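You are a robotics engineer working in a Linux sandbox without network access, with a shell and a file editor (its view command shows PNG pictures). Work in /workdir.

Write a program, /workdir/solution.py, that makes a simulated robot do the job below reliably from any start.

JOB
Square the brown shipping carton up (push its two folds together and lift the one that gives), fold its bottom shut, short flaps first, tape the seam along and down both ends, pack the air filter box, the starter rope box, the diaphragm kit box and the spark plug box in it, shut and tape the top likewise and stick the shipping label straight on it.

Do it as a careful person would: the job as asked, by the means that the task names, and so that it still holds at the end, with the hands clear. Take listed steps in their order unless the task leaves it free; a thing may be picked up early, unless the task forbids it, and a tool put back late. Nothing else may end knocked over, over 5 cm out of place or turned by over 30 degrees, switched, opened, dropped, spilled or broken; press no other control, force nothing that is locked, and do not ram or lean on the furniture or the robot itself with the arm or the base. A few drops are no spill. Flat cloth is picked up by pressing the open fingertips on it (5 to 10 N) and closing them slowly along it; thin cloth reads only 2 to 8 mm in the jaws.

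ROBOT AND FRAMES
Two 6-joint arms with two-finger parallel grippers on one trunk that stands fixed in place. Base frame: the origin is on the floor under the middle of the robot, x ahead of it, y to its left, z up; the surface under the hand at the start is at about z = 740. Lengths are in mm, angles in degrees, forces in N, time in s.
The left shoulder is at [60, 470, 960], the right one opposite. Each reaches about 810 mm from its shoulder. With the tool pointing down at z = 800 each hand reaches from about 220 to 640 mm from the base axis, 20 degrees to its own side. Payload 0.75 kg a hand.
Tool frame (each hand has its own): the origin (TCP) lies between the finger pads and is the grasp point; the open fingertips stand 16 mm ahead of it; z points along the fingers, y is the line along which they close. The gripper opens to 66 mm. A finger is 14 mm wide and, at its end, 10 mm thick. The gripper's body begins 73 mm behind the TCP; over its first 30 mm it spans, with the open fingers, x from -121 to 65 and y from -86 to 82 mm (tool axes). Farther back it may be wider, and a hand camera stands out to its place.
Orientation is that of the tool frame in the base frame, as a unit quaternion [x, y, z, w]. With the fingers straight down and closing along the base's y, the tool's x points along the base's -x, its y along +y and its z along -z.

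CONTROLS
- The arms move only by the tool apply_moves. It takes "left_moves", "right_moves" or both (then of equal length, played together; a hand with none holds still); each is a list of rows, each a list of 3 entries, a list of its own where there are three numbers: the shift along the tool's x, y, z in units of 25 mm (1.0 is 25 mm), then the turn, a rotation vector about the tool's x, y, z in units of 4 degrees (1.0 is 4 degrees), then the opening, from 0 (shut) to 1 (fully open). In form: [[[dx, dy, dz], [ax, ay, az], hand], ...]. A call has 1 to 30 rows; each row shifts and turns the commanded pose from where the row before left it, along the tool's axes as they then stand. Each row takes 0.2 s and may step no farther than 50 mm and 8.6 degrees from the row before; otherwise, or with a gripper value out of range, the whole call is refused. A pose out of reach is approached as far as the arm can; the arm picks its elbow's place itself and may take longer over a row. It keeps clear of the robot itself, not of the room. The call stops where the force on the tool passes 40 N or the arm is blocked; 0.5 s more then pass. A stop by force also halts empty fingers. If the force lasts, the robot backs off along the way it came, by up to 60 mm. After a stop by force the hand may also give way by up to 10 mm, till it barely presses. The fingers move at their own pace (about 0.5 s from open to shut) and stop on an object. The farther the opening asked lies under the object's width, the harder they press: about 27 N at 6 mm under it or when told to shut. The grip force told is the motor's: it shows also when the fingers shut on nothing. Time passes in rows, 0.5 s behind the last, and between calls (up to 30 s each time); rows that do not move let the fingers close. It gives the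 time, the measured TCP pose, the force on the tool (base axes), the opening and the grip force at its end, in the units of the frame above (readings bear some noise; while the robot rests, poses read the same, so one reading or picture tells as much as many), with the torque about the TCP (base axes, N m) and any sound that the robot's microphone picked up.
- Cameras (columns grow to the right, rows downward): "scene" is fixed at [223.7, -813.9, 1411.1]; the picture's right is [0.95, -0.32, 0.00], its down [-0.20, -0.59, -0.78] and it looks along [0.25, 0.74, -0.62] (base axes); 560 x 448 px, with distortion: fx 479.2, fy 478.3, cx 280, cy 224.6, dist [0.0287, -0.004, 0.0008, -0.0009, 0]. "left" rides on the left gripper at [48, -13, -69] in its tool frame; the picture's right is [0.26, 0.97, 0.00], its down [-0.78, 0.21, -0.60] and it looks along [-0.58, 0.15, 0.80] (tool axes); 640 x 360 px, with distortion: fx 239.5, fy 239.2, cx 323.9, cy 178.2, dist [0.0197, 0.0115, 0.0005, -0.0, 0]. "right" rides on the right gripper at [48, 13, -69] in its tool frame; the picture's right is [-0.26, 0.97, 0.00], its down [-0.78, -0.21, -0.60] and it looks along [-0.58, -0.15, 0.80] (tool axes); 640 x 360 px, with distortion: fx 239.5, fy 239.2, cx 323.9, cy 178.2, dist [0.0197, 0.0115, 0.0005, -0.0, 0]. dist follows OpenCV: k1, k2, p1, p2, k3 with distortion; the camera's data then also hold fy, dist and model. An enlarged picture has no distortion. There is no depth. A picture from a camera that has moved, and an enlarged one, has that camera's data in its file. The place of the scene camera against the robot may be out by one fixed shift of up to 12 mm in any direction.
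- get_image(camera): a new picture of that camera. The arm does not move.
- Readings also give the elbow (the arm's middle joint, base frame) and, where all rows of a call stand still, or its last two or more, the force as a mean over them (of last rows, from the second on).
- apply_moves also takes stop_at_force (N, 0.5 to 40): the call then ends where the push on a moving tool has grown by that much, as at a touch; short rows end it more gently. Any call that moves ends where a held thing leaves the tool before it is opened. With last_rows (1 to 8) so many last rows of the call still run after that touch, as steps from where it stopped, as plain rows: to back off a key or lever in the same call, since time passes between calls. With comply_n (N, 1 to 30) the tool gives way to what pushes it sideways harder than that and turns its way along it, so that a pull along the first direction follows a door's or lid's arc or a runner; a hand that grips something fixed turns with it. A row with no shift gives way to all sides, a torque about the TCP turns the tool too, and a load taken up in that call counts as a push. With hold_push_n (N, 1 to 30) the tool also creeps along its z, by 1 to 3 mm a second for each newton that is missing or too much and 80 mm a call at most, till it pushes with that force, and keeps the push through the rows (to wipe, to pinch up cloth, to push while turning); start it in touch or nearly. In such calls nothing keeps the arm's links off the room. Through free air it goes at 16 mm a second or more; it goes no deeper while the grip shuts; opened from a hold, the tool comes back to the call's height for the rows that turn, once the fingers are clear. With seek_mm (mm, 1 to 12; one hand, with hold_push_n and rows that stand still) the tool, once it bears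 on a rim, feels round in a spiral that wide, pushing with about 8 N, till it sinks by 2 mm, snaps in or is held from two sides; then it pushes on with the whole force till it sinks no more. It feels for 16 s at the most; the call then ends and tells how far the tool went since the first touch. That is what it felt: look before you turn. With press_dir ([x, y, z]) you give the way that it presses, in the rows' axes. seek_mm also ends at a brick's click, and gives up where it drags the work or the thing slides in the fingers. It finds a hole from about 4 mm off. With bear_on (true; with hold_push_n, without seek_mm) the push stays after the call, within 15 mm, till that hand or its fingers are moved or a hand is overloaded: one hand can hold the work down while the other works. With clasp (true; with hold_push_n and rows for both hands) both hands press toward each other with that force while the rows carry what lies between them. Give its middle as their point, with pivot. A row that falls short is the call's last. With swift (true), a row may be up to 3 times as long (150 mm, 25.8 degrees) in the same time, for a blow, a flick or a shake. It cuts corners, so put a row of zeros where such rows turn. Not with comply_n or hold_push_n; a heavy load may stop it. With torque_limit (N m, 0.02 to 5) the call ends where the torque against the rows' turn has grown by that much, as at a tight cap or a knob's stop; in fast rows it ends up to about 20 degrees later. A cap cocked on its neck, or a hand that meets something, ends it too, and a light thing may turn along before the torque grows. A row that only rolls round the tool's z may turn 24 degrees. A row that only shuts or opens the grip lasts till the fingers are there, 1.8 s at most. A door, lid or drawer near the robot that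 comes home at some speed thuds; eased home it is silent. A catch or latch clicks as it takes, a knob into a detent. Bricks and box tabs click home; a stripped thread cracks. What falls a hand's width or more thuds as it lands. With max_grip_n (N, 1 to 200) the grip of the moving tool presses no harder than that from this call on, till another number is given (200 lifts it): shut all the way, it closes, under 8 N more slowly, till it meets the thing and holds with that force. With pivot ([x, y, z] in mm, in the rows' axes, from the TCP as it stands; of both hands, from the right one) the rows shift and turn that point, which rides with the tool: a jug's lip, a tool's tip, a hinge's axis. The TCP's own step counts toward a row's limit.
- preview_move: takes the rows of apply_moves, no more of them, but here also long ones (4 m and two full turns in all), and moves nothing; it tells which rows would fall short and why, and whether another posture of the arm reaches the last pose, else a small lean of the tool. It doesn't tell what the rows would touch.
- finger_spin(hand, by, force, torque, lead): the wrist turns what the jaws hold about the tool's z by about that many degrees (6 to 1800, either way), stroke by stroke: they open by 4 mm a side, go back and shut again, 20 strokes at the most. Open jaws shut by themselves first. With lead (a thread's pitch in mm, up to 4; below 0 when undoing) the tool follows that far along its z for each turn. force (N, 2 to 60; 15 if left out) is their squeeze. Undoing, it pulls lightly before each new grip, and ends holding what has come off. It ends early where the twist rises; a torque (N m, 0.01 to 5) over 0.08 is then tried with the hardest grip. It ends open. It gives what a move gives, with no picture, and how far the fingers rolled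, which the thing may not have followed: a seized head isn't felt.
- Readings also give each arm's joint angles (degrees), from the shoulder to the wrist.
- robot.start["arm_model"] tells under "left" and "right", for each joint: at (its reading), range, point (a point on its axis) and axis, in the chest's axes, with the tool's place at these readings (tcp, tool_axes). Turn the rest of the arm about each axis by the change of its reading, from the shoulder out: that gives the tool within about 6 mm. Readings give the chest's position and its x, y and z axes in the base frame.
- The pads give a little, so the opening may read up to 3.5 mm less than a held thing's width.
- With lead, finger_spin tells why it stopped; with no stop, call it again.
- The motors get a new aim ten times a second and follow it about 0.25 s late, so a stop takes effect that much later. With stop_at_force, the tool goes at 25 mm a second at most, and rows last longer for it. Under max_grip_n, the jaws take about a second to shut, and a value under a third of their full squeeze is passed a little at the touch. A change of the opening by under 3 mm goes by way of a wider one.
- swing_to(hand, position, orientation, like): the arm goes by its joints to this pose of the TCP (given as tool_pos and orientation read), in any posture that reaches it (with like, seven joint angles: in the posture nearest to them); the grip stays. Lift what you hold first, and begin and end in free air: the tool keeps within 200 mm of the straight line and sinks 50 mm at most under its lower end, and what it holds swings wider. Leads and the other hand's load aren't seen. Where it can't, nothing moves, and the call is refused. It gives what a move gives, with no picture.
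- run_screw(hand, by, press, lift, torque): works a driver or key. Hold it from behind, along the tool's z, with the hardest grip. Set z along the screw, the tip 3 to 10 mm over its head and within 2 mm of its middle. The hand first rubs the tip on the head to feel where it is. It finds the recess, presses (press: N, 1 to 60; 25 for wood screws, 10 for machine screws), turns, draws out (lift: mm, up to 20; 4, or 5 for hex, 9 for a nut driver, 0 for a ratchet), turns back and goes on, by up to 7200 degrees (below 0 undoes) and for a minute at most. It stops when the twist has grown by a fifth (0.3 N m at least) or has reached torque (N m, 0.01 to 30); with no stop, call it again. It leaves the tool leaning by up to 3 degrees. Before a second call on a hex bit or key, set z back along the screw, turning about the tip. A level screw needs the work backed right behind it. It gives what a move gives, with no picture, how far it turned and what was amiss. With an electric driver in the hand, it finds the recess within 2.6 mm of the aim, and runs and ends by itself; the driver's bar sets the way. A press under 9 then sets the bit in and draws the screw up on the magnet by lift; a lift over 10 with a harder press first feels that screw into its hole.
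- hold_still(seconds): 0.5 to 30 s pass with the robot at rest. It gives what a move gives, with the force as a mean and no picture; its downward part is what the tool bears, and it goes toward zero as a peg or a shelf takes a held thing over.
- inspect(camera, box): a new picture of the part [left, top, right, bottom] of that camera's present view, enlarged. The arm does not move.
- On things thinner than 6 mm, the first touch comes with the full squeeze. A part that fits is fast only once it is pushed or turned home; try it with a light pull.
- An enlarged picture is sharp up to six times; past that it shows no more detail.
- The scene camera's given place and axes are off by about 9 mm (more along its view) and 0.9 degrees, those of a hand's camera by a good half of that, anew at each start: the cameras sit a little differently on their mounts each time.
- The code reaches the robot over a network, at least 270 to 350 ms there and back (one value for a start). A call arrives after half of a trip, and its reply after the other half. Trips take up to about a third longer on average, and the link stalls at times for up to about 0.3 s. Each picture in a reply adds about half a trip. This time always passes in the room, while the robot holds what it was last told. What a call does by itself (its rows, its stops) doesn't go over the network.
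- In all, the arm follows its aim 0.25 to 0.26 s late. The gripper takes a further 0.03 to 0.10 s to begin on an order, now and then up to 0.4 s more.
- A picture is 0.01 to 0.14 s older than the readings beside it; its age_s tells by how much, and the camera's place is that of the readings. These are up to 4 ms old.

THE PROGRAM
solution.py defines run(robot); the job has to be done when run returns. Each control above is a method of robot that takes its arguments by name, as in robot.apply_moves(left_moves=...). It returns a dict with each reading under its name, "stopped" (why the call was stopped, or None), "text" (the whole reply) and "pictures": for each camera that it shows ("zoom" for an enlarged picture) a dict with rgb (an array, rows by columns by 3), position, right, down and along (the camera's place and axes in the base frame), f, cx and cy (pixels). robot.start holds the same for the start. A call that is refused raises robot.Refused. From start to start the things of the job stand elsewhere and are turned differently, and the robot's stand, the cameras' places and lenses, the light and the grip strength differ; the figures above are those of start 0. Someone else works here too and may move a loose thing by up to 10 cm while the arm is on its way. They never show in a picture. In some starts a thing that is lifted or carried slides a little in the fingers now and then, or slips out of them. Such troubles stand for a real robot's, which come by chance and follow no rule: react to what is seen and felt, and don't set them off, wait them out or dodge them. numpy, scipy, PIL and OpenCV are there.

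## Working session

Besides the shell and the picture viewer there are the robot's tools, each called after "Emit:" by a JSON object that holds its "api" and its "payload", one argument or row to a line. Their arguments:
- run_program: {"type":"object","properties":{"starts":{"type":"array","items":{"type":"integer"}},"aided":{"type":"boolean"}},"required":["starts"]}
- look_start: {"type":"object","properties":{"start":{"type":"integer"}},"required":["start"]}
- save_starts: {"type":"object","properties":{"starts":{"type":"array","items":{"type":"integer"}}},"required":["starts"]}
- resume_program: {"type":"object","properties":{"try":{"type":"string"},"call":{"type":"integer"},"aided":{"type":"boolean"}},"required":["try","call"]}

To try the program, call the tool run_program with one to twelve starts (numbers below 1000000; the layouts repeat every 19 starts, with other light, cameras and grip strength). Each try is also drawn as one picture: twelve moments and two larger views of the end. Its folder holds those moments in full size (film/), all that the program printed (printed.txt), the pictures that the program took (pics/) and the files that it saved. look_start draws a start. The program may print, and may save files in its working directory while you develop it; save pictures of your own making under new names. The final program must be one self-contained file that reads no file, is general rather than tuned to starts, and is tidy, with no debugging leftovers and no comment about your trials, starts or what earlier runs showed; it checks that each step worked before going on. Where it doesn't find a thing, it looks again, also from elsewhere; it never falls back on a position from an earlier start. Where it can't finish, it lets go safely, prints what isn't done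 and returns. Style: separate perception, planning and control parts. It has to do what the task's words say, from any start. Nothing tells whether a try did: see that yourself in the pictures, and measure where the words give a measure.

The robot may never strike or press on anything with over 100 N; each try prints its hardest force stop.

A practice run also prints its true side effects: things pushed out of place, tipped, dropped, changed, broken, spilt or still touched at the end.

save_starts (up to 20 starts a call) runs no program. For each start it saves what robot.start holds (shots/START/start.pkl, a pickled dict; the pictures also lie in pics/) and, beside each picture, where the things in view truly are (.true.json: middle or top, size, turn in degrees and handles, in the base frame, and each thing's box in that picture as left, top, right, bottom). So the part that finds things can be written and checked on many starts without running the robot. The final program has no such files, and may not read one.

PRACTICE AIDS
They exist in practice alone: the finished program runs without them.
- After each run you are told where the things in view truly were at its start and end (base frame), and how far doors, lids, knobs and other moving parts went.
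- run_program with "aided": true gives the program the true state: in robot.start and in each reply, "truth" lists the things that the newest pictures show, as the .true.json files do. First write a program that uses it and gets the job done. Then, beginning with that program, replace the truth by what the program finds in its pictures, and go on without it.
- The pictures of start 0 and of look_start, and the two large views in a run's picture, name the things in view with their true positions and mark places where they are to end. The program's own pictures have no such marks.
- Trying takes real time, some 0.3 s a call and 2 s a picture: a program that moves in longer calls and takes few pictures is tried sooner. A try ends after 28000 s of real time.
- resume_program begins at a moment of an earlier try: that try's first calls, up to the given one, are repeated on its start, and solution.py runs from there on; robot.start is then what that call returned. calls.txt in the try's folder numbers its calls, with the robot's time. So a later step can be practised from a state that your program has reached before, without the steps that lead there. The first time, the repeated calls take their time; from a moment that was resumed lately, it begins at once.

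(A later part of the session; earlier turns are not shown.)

```bash
cd /workdir; sed -n 478,1007p src/f_job.py
```

```text
            self.press_folds(front, (corner, 0, 0, 0, 20), (corner, 0, 0, 0, 0), step=8)
            self.bend_past_square()
        if self.carton.corner < SQUARE - 5:
            raise Failure("the carton springs back")

    # ---- Carrying the carton ----

    def carry(self, x, y, yaw, roll):
        """Clasps the carton between both hands and sets it down at that place, rolled so. False if the arms cannot."""
        rig, carton = self.rig, self.carton
        goal = Carton.resting(x, y, yaw, roll, carton.flaps)
        path = carry_path(carton, goal.pose)
        plans = {hand: plan_clasp(rig.arms[hand], carton, path, self.space("carton")) for hand in HANDS}
        if None in plans.values():
            return False

        def stations(poses, back=0.0, force=0.0, way=clasp_way(path)):
            return {hand: [(pose @ hold.shifted(-back * SIDE[hand] * way), SIDE[hand] * force * pose.rot @ way) for pose in poses]
                    for hand, (hold, _) in plans.items()}

        for hand, (_, posture) in plans.items():
            self.go(hand, posture, CLASP_OPENING)
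        rig.settle(*HANDS)
        self.expect_carton(*HANDS)
        rig.move(**stations([carton.pose], 2), step=10)
        rig.move(**stations([carton.pose] * 2, 0, CLASP_FORCE))
        self.carton, self.guesses = carton.moved(goal.pose), [carton]
        rig.move(**stations(path, 0, CLASP_FORCE))
        rig.move(**stations([goal.pose], 2))
        rig.move(**stations([goal.pose], 30), step=10)
        self.see_carton()
        return True

    def bring(self, x, y, yaw, roll):
        """Carries the carton to that place, if need be by way of one that is easy for both arms."""
        detours = (self.carry(*spot, self.carton.roll) for spot in EASY_SPOTS)
        if not (self.carry(x, y, yaw, roll) or any(detours) and self.carry(x, y, yaw, roll)):
            raise Failure("the hands cannot carry the carton to its place")

    def bring_to_seal(self, roll):
        """Stands the carton where both arms reach for shutting and taping it."""
        arms, grip = self.rig.arms, self.taping_grip
        spot = planned(plan_sealing(arms, roll, self.carton.flaps, grip, self.space("carton")), "stand the carton for taping")
        aim = vec(*spot)
        for _ in range(4):
            at = self.carton.standing
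            square = abs(self.carton.corner - 89) < 7
            if square and abs(self.carton.roll) == roll and all(can_seal(arms, at @ drift, grip) for drift in SEALING_DRIFTS):
                return
            self.bring(*aim, roll)
            aim -= 0.6 * np.clip(vec(*self.carton.pose.pos[:2], self.carton.pose.yaw) - spot, -12, 12)
        raise Failure("the carton does not come to stand where it can be taped")

    def turn_round(self):
        """Turns the standing carton end for end, far enough for its ends to change their names."""
        spots, roll = turning_spots(self.space("carton")), self.carton.roll
        for _ in range(5):
            yaws = [yaw for yaw in TURNS_ROUND if yaw > self.carton.pose.yaw + 6]
            if any(self.carry(*spot, yaw, roll) for yaw in yaws for spot in spots) and self.carton.pose.yaw < -100:
                return
        raise Failure("the hands cannot turn the carton round")

    def turn_upright(self):
        """Turns the carton over in two quarter turns, and ends where it is packed."""
        self.see_carton()
        if abs(self.carton.roll) == 180:
            self.bring(*TURNING_SPOT, -90)
        self.bring(*PACKING_SPOT, 0)

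    # ---- Flaps ----

    def shut_short_flaps(self):
        """Both hands fold the short flaps; the left one stays and holds them."""
        rig, at = self.rig, self.carton.standing
        self.go("left", at @ folding_left(-18).shifted(35 * UP), FULL_OPENING)
        self.go("right", at @ folding_right(-18).shifted(35 * UP), 0)
        rig.settle(*HANDS)
        self.expect_carton("left")
        angles = range(-18, 103, 10)
        rig.move(left=[at @ folding_left(a) for a in angles], right=[at @ folding_right(a) for a in angles], step=12)
        rig.move(left=[at @ holding_short(18)], step=5)
        rig.move(right=[at @ folding_right(102).shifted(by) for by in (vec(20, 0, 20), vec(110, 0, 70))], step=15)
        self.carton.set_upper(left=100.0, right=100.0)

    def shut_long_flaps(self, holding):
        """The right hand folds the near flap. The left one, if it is holding the short flaps, leaves them,
        folds the far flap, and stays and holds both."""
        rig, at = self.rig, self.carton.standing

        def stroke(folding, out, first, force):
            pushes = [(a, min(1, (a - first) / 15) * (-out * cosd(a - 10) - UP * sind(a - 10))) for a in np.linspace(first, 90, 14)]
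            return [(at @ folding(a), FOLD_FORCE * at.rot @ way) for a, way in pushes] + [(at @ folding(90), -force * UP)]

        first = min(self.carton.upper_angle("near"), 0) - 18
        self.go("right", at @ folding_near(first).shifted(-25 * Y), FULL_OPENING, vec(70, 30, 70, -39, 70, 0))
        rig.move(right=stroke(folding_near, -Y, first, 12), step=12)
        self.carton.set_upper(left=90.0, right=90.0, near=90.0)
        first = min(self.carton.upper_angle("far"), 0) - 18
        behind = [at @ folding_far(first).shifted(vec(-40, 10, height)) for height in (60, 0)]
        if holding:
            rig.move(left=[at @ holding_short(-20), at @ holding_short(-70).shifted(-40 * X), at @ holding_short(-100).shifted(-90 * X)], step=15)
        else:
            self.go("left", behind[0])
        rig.move(left=behind, openings={"left": STRADDLE})
        rig.move(left=stroke(folding_far, Y, first, HOLD_FORCE), step=12)
        self.carton.set_upper(far=90.0)
        rig.move(right=[at @ folding_near(90).shifted(by) for by in (vec(0, -10, 10), vec(0, -50, 60))], step=15)

    def spread_long_flaps(self):
        """Bends both long flaps outward, so that a hand can reach into the carton."""
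        rig, at = self.rig, self.carton.standing
        for hand in HANDS:
            self.go(hand, at @ spreading(hand, 15).shifted(50 * UP), 0)
        rig.settle(*HANDS)
        angles = [*range(15, -91, -10), -80, -60, -40]
        rig.move(**{hand: [at @ spreading(hand, a) for a in angles] for hand in HANDS}, step=12)
        rig.move(**{hand: [at @ spreading(hand, -15).shifted(50 * UP)] for hand in HANDS})
        self.carton.set_upper(near=-35.0, far=-35.0)

    # ---- The tape gun ----

    def hold_gun(self, hold):
        arm = self.rig.right
        arm.contact, arm.load, arm.weight = hold @ ROLLER, hold @ gun_points(), (hold @ GUN_MASS_CENTRE, GUN_WEIGHT)
        self.gun, self.gun_in_hand = None, hold

    def forget_gun(self, place):
        arm = self.rig.right
        arm.contact, arm.load, arm.weight = TIP * UP, (), None
        self.gun, self.gun_in_hand = place, None

    def choose_grip(self):
        """Feels how hard the fingers squeeze."""
        self.rig.grip("right", 0, rows=6)
        self.taping_grip = FIRM_GRIP if self.rig.right.squeeze > FIRM_SQUEEZE else WEAK_GRIP

    def gun_slip(self):
        """Looks at the gun in the hand and gives how far its roller has slid since the last look. If far, it notes how it lies now."""
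        if not self.holds("right", GUN_WIDTH):
            raise Failure("the tape gun is not in the hand")
        view, before = self.rig.look("right"), self.gun_in_hand
        slip = slip_between(self.gun_view, view, before)
        if slip is not None and slip <= self.slip_limit:
            return slip
        hold = find_held_gun(view, before)
        self.gun_view = view
        self.hold_gun(hold or before)
        return slip or (np.linalg.norm(hold @ ROLLER - before @ ROLLER) if hold else 1.5 * LEAST_SLIP)

    def lift_gun(self, grip, like=UPRIGHT_WRIST):
        rig, tool = self.rig, self.gun @ grip
        self.go("right", tool.advanced(-70), FULL_OPENING, like)
        rig.settle("right")
        if gone_from(rig.look("right"), [self.gun @ gun_reds()[0]]):
            raise Failure("the tape gun is no longer where it was")
        rig.move(right=[tool], step=15)
        rig.grip("right", 0, rows=5)
        if not self.holds("right", GUN_WIDTH):
            raise Failure("the tape gun was missed")
        self.hold_gun(grip.inv())
        self.gun_view = rig.look("right")
        rig.move(right=[tool.shifted(30 * UP)], step=10)
        rig.move(right=[tool.shifted(110 * UP)])

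    def put_gun_down(self, wished, like=UPRIGHT_WRIST):
        """Sets the gun down as near to the wished place as its lie in the hand allows."""
        rig = self.rig
        self.gun_slip()
        for _ in range(3):
            hold = self.gun_in_hand
            place, posture = planned(plan_putting(rig.right, hold, wished, like), "put the tape gun down")
            self.go("right", posture)
            rig.settle("right")
            self.gun_slip()
            if self.gun_in_hand is hold:
                break
        tool = place @ self.gun_in_hand.inv()
        rig.move(right=[tool.shifted(15 * UP)])
        rig.move(right=[tool], step=4)
        self.forget_gun(place)
        rig.grip("right", 50)
        rig.move(right=[tool.advanced(-70)], partly=True)

    def return_gun(self):
        """Gets the gun back to its place: from the hand, or from however it has fallen."""
        arm = self.rig.right
        for _ in range(8):
            if self.gun_in_hand and self.gun_in_hand.rot[2, 2] < 0:
                self.tumbled.add("gun")
                self.put_gun_down(self.gun_home)
                if self.gun.gap(self.gun_home)[1] < 20:
                    self.tumbled.discard("gun")
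            elif self.gun_in_hand:
                self.put_gun_down(*planned(plan_standing(arm, self.gun_in_hand, self.gun_home, self.space(arms=True)), "stand the tape gun up"))
            if "gun" not in self.tumbled:
                return
            self.see_fallen_gun()
            grip = plan_gun_grip(arm, self.gun, self.taping_grip, self.space(arms=True))
            if grip or abs(self.gun.rot[2, 2]) > 0.7:
                self.lift_gun(*planned(grip, "grip the fallen tape gun"))
            else:
                path, posture = planned(plan_tipping(arm, self.gun, self.space(arms=True)), "lay the tape gun down")
                self.go("right", path[0], 0, posture)
                self.rig.move(right=path, step=10)
        raise Failure("the tape gun does not come back to its place")

    def take_gun(self, ready):
        """Brings the gun to that pose, with the grip that the taping needs."""
        self.return_gun()
        self.see_gun()
        if not self.gun_home or self.gun_home.gap(self.gun)[0] > 35:
            self.gun_home = self.gun
        self.lift_gun(self.taping_grip)
        if self.gun_slip() <= self.slip_limit:
            self.go("right", ready @ self.taping_grip, like=TAPING_START)
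            if self.gun_slip() <= self.slip_limit:
                return self.hold_gun(self.taping_grip.inv())
        self.slip_limit += 3
        raise Failure("the tape gun has slid in the fingers")

    # ---- Tape ----

    def rolling(self, x, z, tilt, skew=0.0, push=np.zeros(3)):
        """The station that has the gun's roller there, in the standing carton's axes."""
        at = self.carton.standing
        return at @ gun_at(x, z, tilt, skew) @ self.taping_grip, at.rot @ push

    @property
    def roller(self):
        return self.carton.standing.inv() @ self.rig.right.touch

    def tape_right_end(self, skew):
        """Feels for the wall and rolls up it to its edge. Where the gun pries the fingers open, its roller lags behind them."""
        rig, key = self.rig, functools.partial(self.rolling, tilt=FIRST_TILT, skew=skew)
        low, press, width = LID - TAPE_LEG + (0 if self.taping_grip is FIRM_GRIP else 6), -WALL_FORCE * X, rig.right.width
        rig.move(right=[key(ROLLER_SIDE + 18, low)])
        rig.settle("right")
        rig.move(right=[key(ROLLER_SIDE, low), key(ROLLER_SIDE, low, push=press)], step=5)
        wall = self.roller[0] + 8 * max(rig.right.width - width - PRY, 0)
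        rig.move(right=[key(wall, low, push=press), key(wall, LID - 10, push=press)], step=6)
        edge = LID + 6 * max(rig.right.width - width, 0)
        rig.move(right=[key(wall, edge, push=press), key(ROLLER_SIDE - 4, edge + 14, push=press / 2),
                        self.rolling(END - 12, ROLLER_LID + 6, -8, skew / 2)], step=5)
        rig.move(right=[self.rolling(END - 14, ROLLER_LID - 3, -8, skew / 2),
                        self.rolling(END - 18, ROLLER_LID - 3, -8, skew / 2, -SEAM_FORCE * UP)], step=6)

    def tape_right_half(self, skew):
        """Rolls along the seam, up to the left hand. Gives the height at which the roller runs."""
        key, press, top = self.rolling, -SEAM_FORCE * UP, self.roller[2]
        self.rig.move(right=[key(END - 20, top, -8, skew / 2, press), key(30, top, 0, 0, press)], step=8)
        if self.roller[0] > 80:
            raise Failure("the tape gun is stuck on the carton")
        return top

    def tape_left_half(self, top):
        """Rolls on along the seam, while the left hand gets out of the way and goes on holding the flaps."""
        rig, at = self.rig, self.carton.standing
        rig.move(left=[at @ folding_far(90).shifted(15 * UP), at @ holding_aside().shifted(20 * UP)], openings={"left": 0})
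        rig.move(left=[(at @ holding_aside(), -4 * UP), (at @ holding_aside(), -HOLD_FORCE * UP)], step=6)
        rig.move(right=[self.rolling(-END + 35, top, 22, 0, -SEAM_FORCE * UP)], step=8)

    def tape_left_end(self, tilt):
        """Rolls over the edge, presses till the gun pries the fingers, and rolls down the wall."""
        rig, arm, key, press, top = self.rig, self.rig.right, self.rolling, -SEAM_FORCE * UP, self.roller[2]

        def roll_to(x, z):
            """The shoulder cannot lift out here, so the gun is tilted further instead."""
            for more in np.arange(0, 25, 0.5):
                posture = arm.solve(key(x, z, tilt + more)[0])
                if posture is not None and posture[SHOULDER] >= arm.aim[SHOULDER]:
                    return rig.move(right=[key(x, z, tilt + more)], step=5, partly=True)

        rig.move(right=[key(-END, top, 32, 0, press), key(2 - ROLLER_SIDE, top - 2, tilt - 8, 0, press / 3),
                        key(-ROLLER_SIDE, top - 16, tilt - 2)], step=6, turn=4)
        for outside in -ROLLER_SIDE - np.arange(0, 22, 7):
            rig.move(right=[key(outside, top - 24, tilt)], step=6, partly=True)
            if self.roller[2] < top - 16:
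                break
        else:
            raise Failure("the tape gun does not get over the carton's edge")
        width, level = arm.width, self.roller[2]
        for wall in outside + np.arange(14, 40, 5):
            roll_to(wall, level)
            if arm.width > width + PRY:
                break
        roll_to(wall, top - TAPE_LEG)
        roll_to(self.roller[0] - 4, top - TAPE_LEG)

    def leave_lid(self):
        """The left hand lets go of the flaps."""
        hold, axes = self.rig.left.goal, self.carton.standing.rot
        self.rig.move(left=[hold.shifted(axes @ by) for by in (vec(0, 0, 0), vec(0, 8, 10), vec(-15, 45, 45))], step=12)
        self.rest("left")

    def withdraw_gun(self):
        """Takes the gun off the left wall, which cuts the tape."""
        arm = self.rig.right
        way = [arm.aim] + gun_exit(arm.aim)
        self.rig.play({"right": [q for a, b in zip(way, way[1:]) for q in joint_line("right", a, b, step=25)]})

    def raise_gun(self):
        """Takes the gun off the lid, which cuts the tape."""
        hold, axes = self.rig.right.goal, self.carton.standing.rot
        self.rig.move(right=[hold.shifted(axes @ by) for by in (vec(0, 0, 0), vec(5, 0, 25), vec(60, 0, 60))], step=10, partly=True)

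    def tape_seam(self, bare):
        """Takes the gun, rolls a strip up the right wall and on over the bare stretches, and puts it back.

        Only a firm grip can press the gun against the left wall.
        """
        at, free, self.slip_limit = self.carton.standing, functools.partial(self.free_hand, "right"), LEAST_SLIP
        skew, tilt = planned(plan_taping(self.rig.right, at, self.taping_grip), "get the tape gun round the carton")
        self.persist(functools.partial(self.take_gun, at @ gun_at(ROLLER_SIDE + 30, LID - TAPE_LEG + 25, FIRST_TILT, skew)), free, tries=6)
        self.tape_right_end(skew)
        top = self.tape_right_half(skew)
        if bare != {"right end"}:
            self.tape_left_half(top)
        if "left end" in bare and self.taping_grip is FIRM_GRIP:
            self.tape_left_end(tilt)
            self.leave_lid()
            self.withdraw_gun()
        else:
            self.raise_gun()
            self.leave_lid()
        self.persist(self.return_gun, free)

    def bare_stretches(self):
        """The stretches of the upper seam that lack tape. Each end reaches from 55 mm off the middle to 28 mm down its wall."""
        if self.carton.upper_angle("near") < 80:
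            return {"left end", "middle", "right end"}
        views, at = self.see_carton(), self.carton.standing

        def lid_lacks(first, last):
            return lacks_tape(views, at @ seam_points(first, last), UP, at.rot @ Y, any)

        def wall_lacks(hand, out):
            points = at @ leg_points(out)
            turn = bearing(at.rot @ -out) - bearing(points[-1] - shoulder(hand))
            close = self.look_at(hand, points[-1], 230, 32, turn) or self.look_at(hand, points[-1], 300, 45, turn)
            self.rest(hand)
            return lacks_tape([close] if close else views, points, at.rot @ out, at.rot @ Y, all)

        lacking = {"middle": lid_lacks(-55, 55), "left end": lid_lacks(-104, -55) or wall_lacks("left", -X),
                   "right end": lid_lacks(55, 104) or wall_lacks("right", X)}
        return {name for name in lacking if lacking[name]}

    def lay_strip(self, bare):
        """Folds and holds the flaps, tapes, and gives the stretches that are still bare."""
        untouched = self.carton.upper_angle("near") < 25
        if untouched:
            self.shut_short_flaps()
        self.shut_long_flaps(holding=untouched)
        self.see_carton(("right",))
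        self.tape_seam(bare)
        return self.bare_stretches()

    def seal(self, roll):
        """Shuts and tapes the end that is up when the carton is rolled so.

        Where the strip does not get down the left wall, the carton is turned round for a second one.
        """
        if not self.taping_grip:
            self.choose_grip()
        self.see_carton()
        self.bring_to_seal(roll)
        bare = self.bare_stretches()
        if bare - {"left end"}:
            bare = self.lay_strip(bare)
        if bare == {"left end"}:
            self.turn_round()
            self.bring_to_seal(roll)
            bare = self.lay_strip({"right end"})
        if bare:
            raise Failure("the tape is missing on the " + " and the ".join(sorted(bare)))

    # ---- The label ----

    def peel_label(self):
        rig, arm = self.rig, self.rig.right
        self.rest("left")
        self.label = self.search("the label", functools.partial(find_label, near=self.label.pos), [self.label.pos], ("right",), 250)
        roll, posture = planned(plan_pinch(arm, self.label, self.space("feeder")), "pinch the label")
        path = peeling(self.label, roll)
        self.go("right", path[0].advanced(-40), 50, like=posture)
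        rig.settle("right")
        rig.move(right=path[:1], step=8)
        rig.grip("right", 0, rows=5)
        self.label_roll, arm.load = roll, HELD_LABEL
        rig.move(right=path[1:-1], step=5)
        rig.move(right=path[-1:], step=10)
        if find_label(rig.look("right"), near=self.label.pos):
            self.label_roll, arm.load = None, ()
            raise Failure("the label has not come off its backing")

    def dab(self, places, lane=LABEL_LANE, stay=False):
        """The left hand presses the label on at these places along the lid."""
        at, press, keys = self.carton.standing, -DAB_FORCE * UP, []
        for x in places:
            up, down = at @ dabbing(x, 7, lane), at @ dabbing(x, 0, lane)
            keys += [up, up, down, (down, press), (down, press), down, up]
        self.rig.move(left=keys[:-2] if stay else keys)

    def lay_label(self):
        """The right hand lays the label along the lid, and the left one presses it on and takes it over."""
        rig, at = self.rig, self.carton.standing

        def held(*places):
            return [at @ laying(self.label_roll, x, height) for x, height in places]

        self.go("left", at @ dabbing(-130, 70), 40)
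        self.go("right", held((35, 100))[0], like=rig.right.aim)
        rig.settle("right")
        self.expect_carton("left")
        rig.move(right=held((35, 66), (47, 45), (56, 18)), step=6)
        rig.move(left=[at @ dabbing(-48, 25)])
        rig.settle("left")
        self.dab((-48, -37, -26, -15, 5), stay=True)
        rig.grip("right", 10, rows=3)
        self.label_roll, rig.right.load, retreat = None, (), held((70, 18), (95, 22), (140, 70))
        rig.move(right=retreat[:2], step=5)
        rig.move(right=retreat[2:])
        rig.move(left=[at @ dabbing(5), at @ dabbing(5, 7), at @ dabbing(10, 20)])
        self.dab(range(16, 53, 9))
        rig.move(left=[at @ dabbing(40, 30), at @ dabbing(-100, 90)], step=10)

    def stick_label(self):
        self.see_carton()
        if not self.label_roll:
            if np.abs(vec(*self.carton.pose.pos[:2], self.carton.pose.yaw) - LABELLING_SPOT).max() > 20:
                self.bring(*LABELLING_SPOT, 0)
            self.peel_label()
        self.lay_label()
        self.check_label()

    def check_label(self):
        self.see_carton()
        at = self.carton.standing
        lid = at @ (LID * UP)
        label = self.search("the label on the carton", functools.partial(find_label, near=lid, level=lid[2] + 2), [lid], HANDS, 280)
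        if abs(wrap(label.yaw - at.yaw, 90)) > 6:
            raise Failure("the label is askew")

    # ---- Mishaps ----

    def free_hand(self, hand):
        """Gets a hand clear after a mishap. It keeps what it holds, and what it has lost is looked for under it."""
        rig, arm = self.rig, self.rig.arms[hand]
        if hand == "left" and self.box_in_hand and not self.holds("left", 2 * self.box_in_hand[1][1]):
            self.lose_box(*self.box_in_hand[:2])
        if hand == "right" and self.gun_in_hand and not self.holds("right", GUN_WIDTH):
            gun = arm.pose @ self.gun_in_hand
            self.forget_gun(on_table(*gun.pos[:2], gun.yaw, GUN_LEVEL))
            self.tumbled.add("gun")
        if not (self.box_in_hand if hand == "left" else self.gun_in_hand or self.label_roll):
            arm.contact = TIP * UP
            rig.grip(hand, min(max(arm.opening, arm.width + 8), FULL_OPENING), rows=2)
        if self.space().clearance(arm, arm.aim) < 25 and arm.strain(arm.aim) < MOST_STRAIN:
            back = arm.goal.advanced(-15).shifted(10 * UP)
            rig.move(**{hand: [back, back.shifted(50 * UP)]}, step=10, partly=True)

    def recover(self):
        """Gets both hands clear after a mishap, with what they hold put down."""
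        for hand in HANDS:
            with contextlib.suppress(Failure):
                self.free_hand(hand)
        if self.carton and self.carton.roll != -90:
            self.guesses += self.carton.sprung_back()
        if self.box_in_hand:
            self.put_box_down()
        self.rest("left")
        if self.gun_in_hand and self.rig.right.strain(self.rig.right.aim) >= MOST_STRAIN:
            self.withdraw_gun()
        self.return_gun()
        self.rest("right")

    def persist(self, step, recover=None, tries=4):
        """Does a step, and after a mishap gets clear and tries it again."""
        for tries_left in reversed(range(tries)):
            try:
                return step()
            except MISHAPS as mishap:
                print(f"Mishap: {mishap}.")
                for _ in range(3):
                    with contextlib.suppress(*MISHAPS):
                        (recover or self.recover)()
                        break
                if not tries_left:
                    raise

    def let_go(self, hand):
        """Sets what a hand still holds down on whatever is under it, and takes the hand away."""
        rig, arm, space = self.rig, self.rig.arms[hand], self.space()
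        if len(arm.load):
            way = [arm.goal.shifted(-depth * UP) for depth in range(0, 500, 5)]
            free = list(itertools.takewhile(lambda q: space.clearance(arm, q) > 0, arm.trace(way, partly=True)))
            with contextlib.suppress(Failure):
                rig.play({hand: [arm.aim] + free[::2] + free[-1:]})
            rig.grip(hand, FULL_OPENING)
            arm.load, arm.weight = (), None
            rig.move(**{hand: [arm.goal.advanced(-70)]}, partly=True)
        self.rest(hand)

    def steps(self):
        """The job's steps in their order, each with what it gets done."""
        return [("calibrating the arms", self.calibrate_arms),
                ("finding the things", self.survey),
                ("making room", self.clear_boxes),
                ("squaring the carton up", self.square_up),
                ("shutting and taping the bottom", functools.partial(self.seal, 180)),
                ("turning the carton upright", self.turn_upright),
                ("opening the top wide", self.spread_long_flaps),
                *((f"packing the {name}", functools.partial(self.pack, name)) for name in BOXES),
                ("shutting and taping the top", functools.partial(self.seal, 0)),
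                ("sticking the label on", self.stick_label),
                ("getting the hands clear", functools.partial(self.rest, *HANDS))]


def run(robot):
    job = Job(Rig(robot))
    steps = job.steps()
    for k, (_, step) in enumerate(steps):
        try:
            job.persist(step)
        except MISHAPS:
            for hand in HANDS:
                with contextlib.suppress(*MISHAPS):
                    job.let_go(hand)
            print("Not done: " + "; ".join(name for name, _ in steps[k:]) + ".")
            return
    print("Done: the carton is packed, taped and labelled.")
```

```bash
cd /workdir; sed -n 288,565p src/e_plan.py
```

```text
# ======================================================================================
# Planning: carrying the carton between both hands
# ======================================================================================

CLASP_OPENING = 40.0
TURNING_SPOT, PACKING_SPOT = (410, 30, -90), (395, 75, -90)
EASY_SPOTS, TURNS_ROUND = ((400, 20, -85), (420, 30, -45), (420, 30, -135)), (46, -12, -42, -49)


def carry_path(carton, goal):
    """Poses that lift the carton just clear of the table, take it over to the goal and set it down."""
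    shape = carton.moved(Pose()).points()
    way = [carton.pose] + line(carton.pose, goal, step=20)
    rise = max(TABLE + 14 - (pose @ shape)[:, 2].min() + pose.pos[2] for pose in way)
    start, end = (Pose((*pose.pos[:2], rise), pose.rot) for pose in (carton.pose, goal))
    return line(carton.pose, start, end, goal.shifted(8 * UP), step=20) + line(goal.shifted(8 * UP), goal, step=4)


def turning_spots(space):
    """Places at which the standing carton may be turned end for end, those with room round them first."""
    ring = np.array([rot_z(turn) @ vec(np.hypot(*HALF_OUTSIDE[:2]), 0, TABLE + z) for turn in range(0, 360, 15) for z in (15, 90)])
    return sorted(itertools.product(range(395, 441, 15), range(-15, 76, 15)),
                  key=lambda spot: 0.1 * np.hypot(spot[0] - 420, spot[1] - 35) - min(space.off(ring + (*spot, 0)).min(), 30))[:12]


def clasp_way(path):
    """The carton's axis along which the left hand clasps it: its length, unless it turns past the robot's front."""
    leftward, level = path[0].rot[1] + path[-1].rot[1], min(abs(pose.rot[2, 2]) for pose in path) > 0.9
    return min((X, Y, -Y) if level else (X,), key=lambda way: leftward @ way)


def clasp_pose(hand, carton, middle, around, pitch, way=X):
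    """The tool pose, in the carton's axes, with both fingertips on the wall that the hand meets along that axis.

    They stand about middle (across the wall, and z), and the wrist stands out toward around (0 is across, 90 is z).
    """
    inward, out = SIDE[hand] * X, vec(0, cosd(around), sind(around))
    point = vec(-middle[0] * cosd(carton.corner), *middle) - inward * (HALF_OUTSIDE @ abs(way) + 4 * sind(pitch))
    return Pose(rot=rot_z(bearing(way))) @ tip_at(point, axes_from(inward * cosd(pitch) - out * sind(pitch), x=-out))


def track_room(track):
    """How far a joint track keeps from the ends of the ranges and from a straight wrist."""
    bend = np.array([q[4] for q in track])
    return min(2 * min(map(joint_room, track)), (bend * np.sign(bend[0])).min())


def plan_clasp(arm, carton, path, space):
    """The hold, in the carton's axes, with which the arm best follows the carton's path.

    Gives it with the posture to begin in, or None.
    """
    up, way = unit((carton.pose.rot[2] + path[-1].rot[2])[1:]), clasp_way(path)
    middle = np.clip(45 * up, (-34, -12), (34, 12))
    panels, back = Space(list(carton.moved(Pose()).panels().values())), -30 * SIDE[arm.hand] * way
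    best, most = None, 3.0
    holds = [*itertools.product(range(-180, 180, 15), (30, 45, 15, 0), (0,)), *itertools.product((0, -15, 15), (45, 52), (16,))]
    for turn, pitch, higher in holds:
        if higher and most > 12:
            break
        hold = clasp_pose(arm.hand, carton, middle + higher * up, bearing(up) + turn, pitch, way)
        if panels.off(hold @ gripper_points(CLASP_OPENING)[8:]).min() < 6:
            continue
        poses = [carton.pose @ hold.shifted(back)] + [pose @ hold for pose in [carton.pose] + path[::2]] + [path[-1] @ hold.shifted(back)]
        for start in postures(arm.hand, poses[0]):
            track = arm.trace(poses, start)
            room = min(track_room(track), 28 - 0.02 * np.abs(track[0] - arm.aim).sum()) if track else 0
            if room > most:
                room = min(room, *(space.clearance(arm, q, CLASP_OPENING) for q in track))
            if room > most:
                best, most = (hold, track[0]), room
    return best


# ======================================================================================
# Planning: flaps and tape. Poses are in the standing carton's axes: x right, y away, z up.
# ======================================================================================

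LID, END = HALF_OUTSIDE[2], HALF_OUTSIDE[0]
HOLDING = leaning(X, 16, -Y)
STRADDLE = 36.0


def on_flap(out, angle, radius, off=CARD / 2, along=0.0):
    """A point so far from the hinge of the flap on that side, and so far outside the middle of its card."""
    wall, hinge, sideways = (HALF_LENGTH, SHORT_HINGE, Y) if out[0] else (HALF_WIDTH, LONG_HINGE, X)
    return (out * (wall + CARD / 2 - radius * sind(angle) + off * cosd(angle)) +
            UP * (hinge + radius * cosd(angle) + off * sind(angle)) + along * sideways)


def folding_left(angle):
    """The open left hand pushes the left short flap with one finger; the other passes over it."""
    point = on_flap(-X, angle, np.interp(angle, (0, 60, 90), (60, 62, 66)), along=34)
    return tip_at(point + 34 * HOLDING[:, 1] * np.sign(HOLDING[0, 1]), HOLDING)


def holding_short(depth):
    """The open left hand has a finger on each short flap."""
    return tip_at(vec(7, 34, SHORT_HINGE - depth), HOLDING)


def folding_right(angle):
    point = on_flap(X, angle, np.interp(angle, (0, 45, 100), (62, 56, 42)), 4, along=-5)
    return tip_at(point, leaning(rot_z(np.interp(angle, (0, 60), (-35, 0))) @ -X, 46, -X))


def folding_near(angle):
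    """The open right hand pushes the near long flap with its upper finger; the lower ends on the wall."""
    axes = leaning(Y, 40, X)
    point = on_flap(-Y, angle, np.interp(angle, (0, 30, 60, 90), (66, 60, 50, 48)), np.interp(angle, (0, 50), (5.5, 2)), along=15)
    return tip_at(point - 33 * axes[:, 1] * np.sign(axes[2, 1]), axes)


def folding_far(angle):
    """The left hand pushes the far long flap with one finger; the other ends on the near flap."""
    point = on_flap(Y, angle, np.interp(angle, (0, 45, 90), (64, 62, 74.75 - STRADDLE / 2)), np.interp(angle, (0, 90), (2, 4)), along=-25)
    return tip_at(point - Y * (STRADDLE / 2 + np.interp(angle, (0, 90), (0, 2))), leaning(X, 46, X))


def holding_aside():
    """The shut left hand presses on the far flap, clear of the tape gun's way."""
    way = rot_z(-55) @ X
    return tip_at(vec(-58, 56, LID + 3), leaning(way, 60, way))


def spreading(hand, angle):
    """The shut hand pushes a long flap outward: the left one the far flap, the right one the near."""
    s = SIDE[hand]
    return tip_at(on_flap(s * Y, angle, 58, -np.interp(angle, (-60, 0), (5, 7))), leaning(s * X, 45, -s * X))


def gun_grip(lean, x, depth=8.0, turn=0.0):
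    """A grip across the handle, in the gun's axes: from the hub's side, or turned by 180 from the other."""
    return Pose((x, HANDLE[1], 0), rot_x(turn)) @ Pose(-depth * UP, rot_y(lean) @ POINTING_DOWN)


# Weak fingers have to hold the gun nearer to its weight, where the roll lets only their tips get at the handle.
FIRM_GRIP, WEAK_GRIP, FIRM_SQUEEZE = gun_grip(12, -52), gun_grip(13, -39, -6), 24.5
TAPE_LEG, FIRST_TILT = 48.0, -25.0
ROLLER_SIDE, ROLLER_LID = END + ROLLER_RADIUS, LID + ROLLER_RADIUS
SEALING_SPOT, SEALING_DRIFTS = (420, -28, -62), (Pose(), Pose((2, 5, 0), rot_z(-1)))
TAPING_START, TAPING_END = vec(30, 20, 110, -165, 55, 20), vec(70, 60, 60, -100, 90, -100)


def gun_at(x, z, tilt, skew=0.0):
    """The gun with its roller's axis at (x, 0, z), travelling to the left; at tilt 0 it points straight down."""
    return Pose((x, 0, z), rot_z(skew) @ axes_from(-Y, x=X * sind(tilt) - UP * cosd(tilt))) @ Pose(-ROLLER)


def plan_taping(arm, at, grip):
    """The least skew with which the arm gets the gun up the right wall, and the most tilt with
    which it gets it down the left one; or None."""
    def reaches(places, tilt, skew, like):
        track = [arm.solve(at @ gun_at(x, z, tilt, skew) @ grip, like, room=3) for x, z in places]
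        return all(q is not None and np.abs(q - like).max() < 90 and trunk_room(arm, q) > 0 for q in track)

    low = LID - TAPE_LEG
    up = ((ROLLER_SIDE + 30, low + 25), (ROLLER_SIDE + 18, low), (ROLLER_SIDE - 5, low), (ROLLER_SIDE - 5, ROLLER_LID + 8))
    down = ((-ROLLER_SIDE - 5, low + 8), (-ROLLER_SIDE + 4, low + 8), (-ROLLER_SIDE - 5, LID))
    skew = next((skew for skew in range(0, -13, -1) if reaches(up, FIRST_TILT, skew, TAPING_START)), None)
    tilt = next((tilt for tilt in range(52, 43, -2) if reaches(down, tilt, 0, TAPING_END)), None)
    return None if None in (skew, tilt) else (skew, tilt)


def can_seal(arms, at, grip):
    """Whether both arms reach for shutting and taping the carton that stands so."""
    holds = [arms["left"].solve(at @ pose, UPRIGHT_WRIST) for pose in (holding_short(18), folding_far(90), holding_aside())]
    return all(q is not None and q[ELBOW] > 29 for q in holds) and plan_taping(arms["right"], at, grip) is not None


def plan_sealing(arms, roll, flaps, grip, space):
    """The place and turn at which to shut and tape the carton: with room round it, and well within both arms' reach."""
    clasp = clasp_pose("right", Carton(Pose()), (0, 12), 90, 45).shifted(30 * X) @ gripper_points(CLASP_OPENING)
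    tools = np.concatenate([clasp, gun_at(ROLLER_SIDE + 18, LID - TAPE_LEG, FIRST_TILT) @ gun_points()])
    best, most = None, 0.0
    for x, y, yaw in sorted(itertools.product(range(388, 437, 8), range(-44, 5, 8), (-58, -60, -62, -64)),
                            key=lambda spot: np.abs(np.subtract(spot, SEALING_SPOT) * (1, 1, 3)).sum()):
        carton = Carton.resting(x, y, yaw, roll, flaps)
        room = min(space.off(carton.rim()).min(), space.off(carton.standing @ tools).min() + 8, 28)
        if room > most:
            strays = [Pose(carton.pose.pos + size * np.r_[way[:2], 0], rot_z(yaw + 0.45 * size * way[2]))
                      for size in (3, 6, 9) for way in corners(np.ones(3))]
            room *= np.mean([can_seal(arms, at, grip) for at in strays])
        if room > most:
            best, most = (x, y, yaw), room
    return best


def seam_points(first, last):
    return np.linspace((first, 0, LID), (last, 0, LID), int(abs(last - first)) // 5)


def leg_points(out):
    return np.linspace(END * out + (LID - 7) * UP, END * out + (LID - 28) * UP, 8)


def gun_exit(q):
    """Postures that bring the gun back from the left wall.

    There the shoulder is too weak to lift it, so the elbow lifts it and the wrist folds it in first.
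    """
    raised = vec(q[0], q[1], 30, q[3], q[4], q[5])
    level = vec(q[0], q[1], 30, q[3], q[4] + 15, -140)
    folded = vec(q[0] - 5, q[1], 36, -113, 122, -140)
    return [raised, level, folded, folded + vec(-10, -25, 20, 0, 0, 0), vec(35, 15, 95, -110, 70, -110)]


def gun_points():
    """Points on the tape gun's outside."""
    turns = np.linspace(0, 360, 10, endpoint=False)
    rings = [middle + (radius * cosd(a), radius * sind(a), z) for middle, radius in ((ROLL, ROLL_RADIUS), (ROLLER, ROLLER_RADIUS))
             for a in turns for z in (-29, 29)]
    return np.concatenate([rings, HANDLE + corners(HANDLE_HALF)])


def first_posture(arm, path, space, opening):
    """A posture from which the arm follows the path with ease and touches nothing, or None."""
    for start in postures(arm.hand, path[0]):
        track = arm.trace(line(path[0], *path, step=40), start, room=4)
        if track and track_room(track) > 10 and min(q[ELBOW] for q in track) > 36 and min(space.clearance(arm, q, opening) for q in track) > 0:
            return track[0]
    return None


def plan_gun_grip(arm, gun, wished, space):
    """A grip on the fallen gun with the posture to begin in, or None. Only one that lies on its hub is taken from the other side."""
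    turn = 180 if gun.rot[2, 2] < -0.7 else 0
    grips = [gun_grip(lean, x, 10, turn) for lean, x in ((12, -62), (-8, -62), (30, -62), (-28, -72), (-42, -85))]
    for grip in grips if turn else [wished, *grips]:
        posture = first_posture(arm, [(gun @ grip).advanced(-70), gun @ grip, (gun @ grip).shifted(110 * UP)], space, FULL_OPENING)
        if posture is not None:
            return grip, posture
    return None


def plan_putting(arm, hold, wished, like):
    """The wished place, or the nearest one to it, at which the arm can set down the gun that it holds so; or None."""
    for turn, shift in itertools.product((0, -8, 8, -16, 16, -40, 40, -80, 80), ((0, 0, 0), (-12, 0, 0), (-18, 15, 0))):
        place = Pose(wished.pos + shift, rot_z(turn) @ wished.rot)
        tool = place @ hold.inv()
        start = arm.solve(tool.shifted(90 * UP), like)
        if start is not None and arm.trace(line(tool.shifted(90 * UP), tool, step=15), start) is not None:
            return place, start
    return None


def plan_standing(arm, hold, home, space):
    """Where near its home the gun that is held from behind can be stood on its edge, with room to tip it over; or None."""
    for shift, yaw in itertools.product(((40, 0, 0), (0, 0, 0), (40, 60, 0), (40, -60, 0)), (90, 60, 120, 30, 150, 0, 180)):
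        gun = on_table(*(home.pos + shift)[:2], yaw) @ GUN_RESTS[2]
        tool, fallen = gun @ hold.inv(), gun @ gun_points() - 130 * gun.rot[:, 2]
        posture = first_posture(arm, [tool.shifted(90 * UP), tool, tool.advanced(-70)], space, 50)
        if posture is not None and space.off(np.concatenate([gun @ gun_points(), fallen])).min() > 25:
            return gun, posture
    return None


def plan_tipping(arm, gun, space):
    """The poses with which the shut hand tips the standing gun over so that its hub is up, and the posture to begin in; or None."""
    way, top, ahead = -gun.rot[:, 2], gun @ ROLL + 40 * UP, unit(gun.rot[:, 0] * (1, 1, 0))
    for lean, turn, roll in itertools.product((25, 45), range(0, 360, 45), (1, -1)):
        start = tip_at(top - 52 * way, leaning(rot_z(turn) @ ahead, lean, roll * rot_z(turn) @ ahead))
        path = [start.shifted(70 * UP), start, start.shifted(23 * way), start.shifted(115 * way + 14 * UP),
                start.shifted(90 * way + 90 * UP)]
        posture = first_posture(arm, [pose.shifted(-8 * way) for pose in path[:2]], space, 0)
        if posture is not None and first_posture(arm, path, Space([]), 0) is not None:
            return path, posture
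    return None


# ======================================================================================
# Planning: the boxes
# ======================================================================================

GRIP_DEPTH, GRIP_SHIFT, FLOOR = 15.0, 10.0, CARD / 2 - SHORT_HINGE
UPRIGHT, ANY_LEAN = (0,), (0, -10, -20, -30)
```

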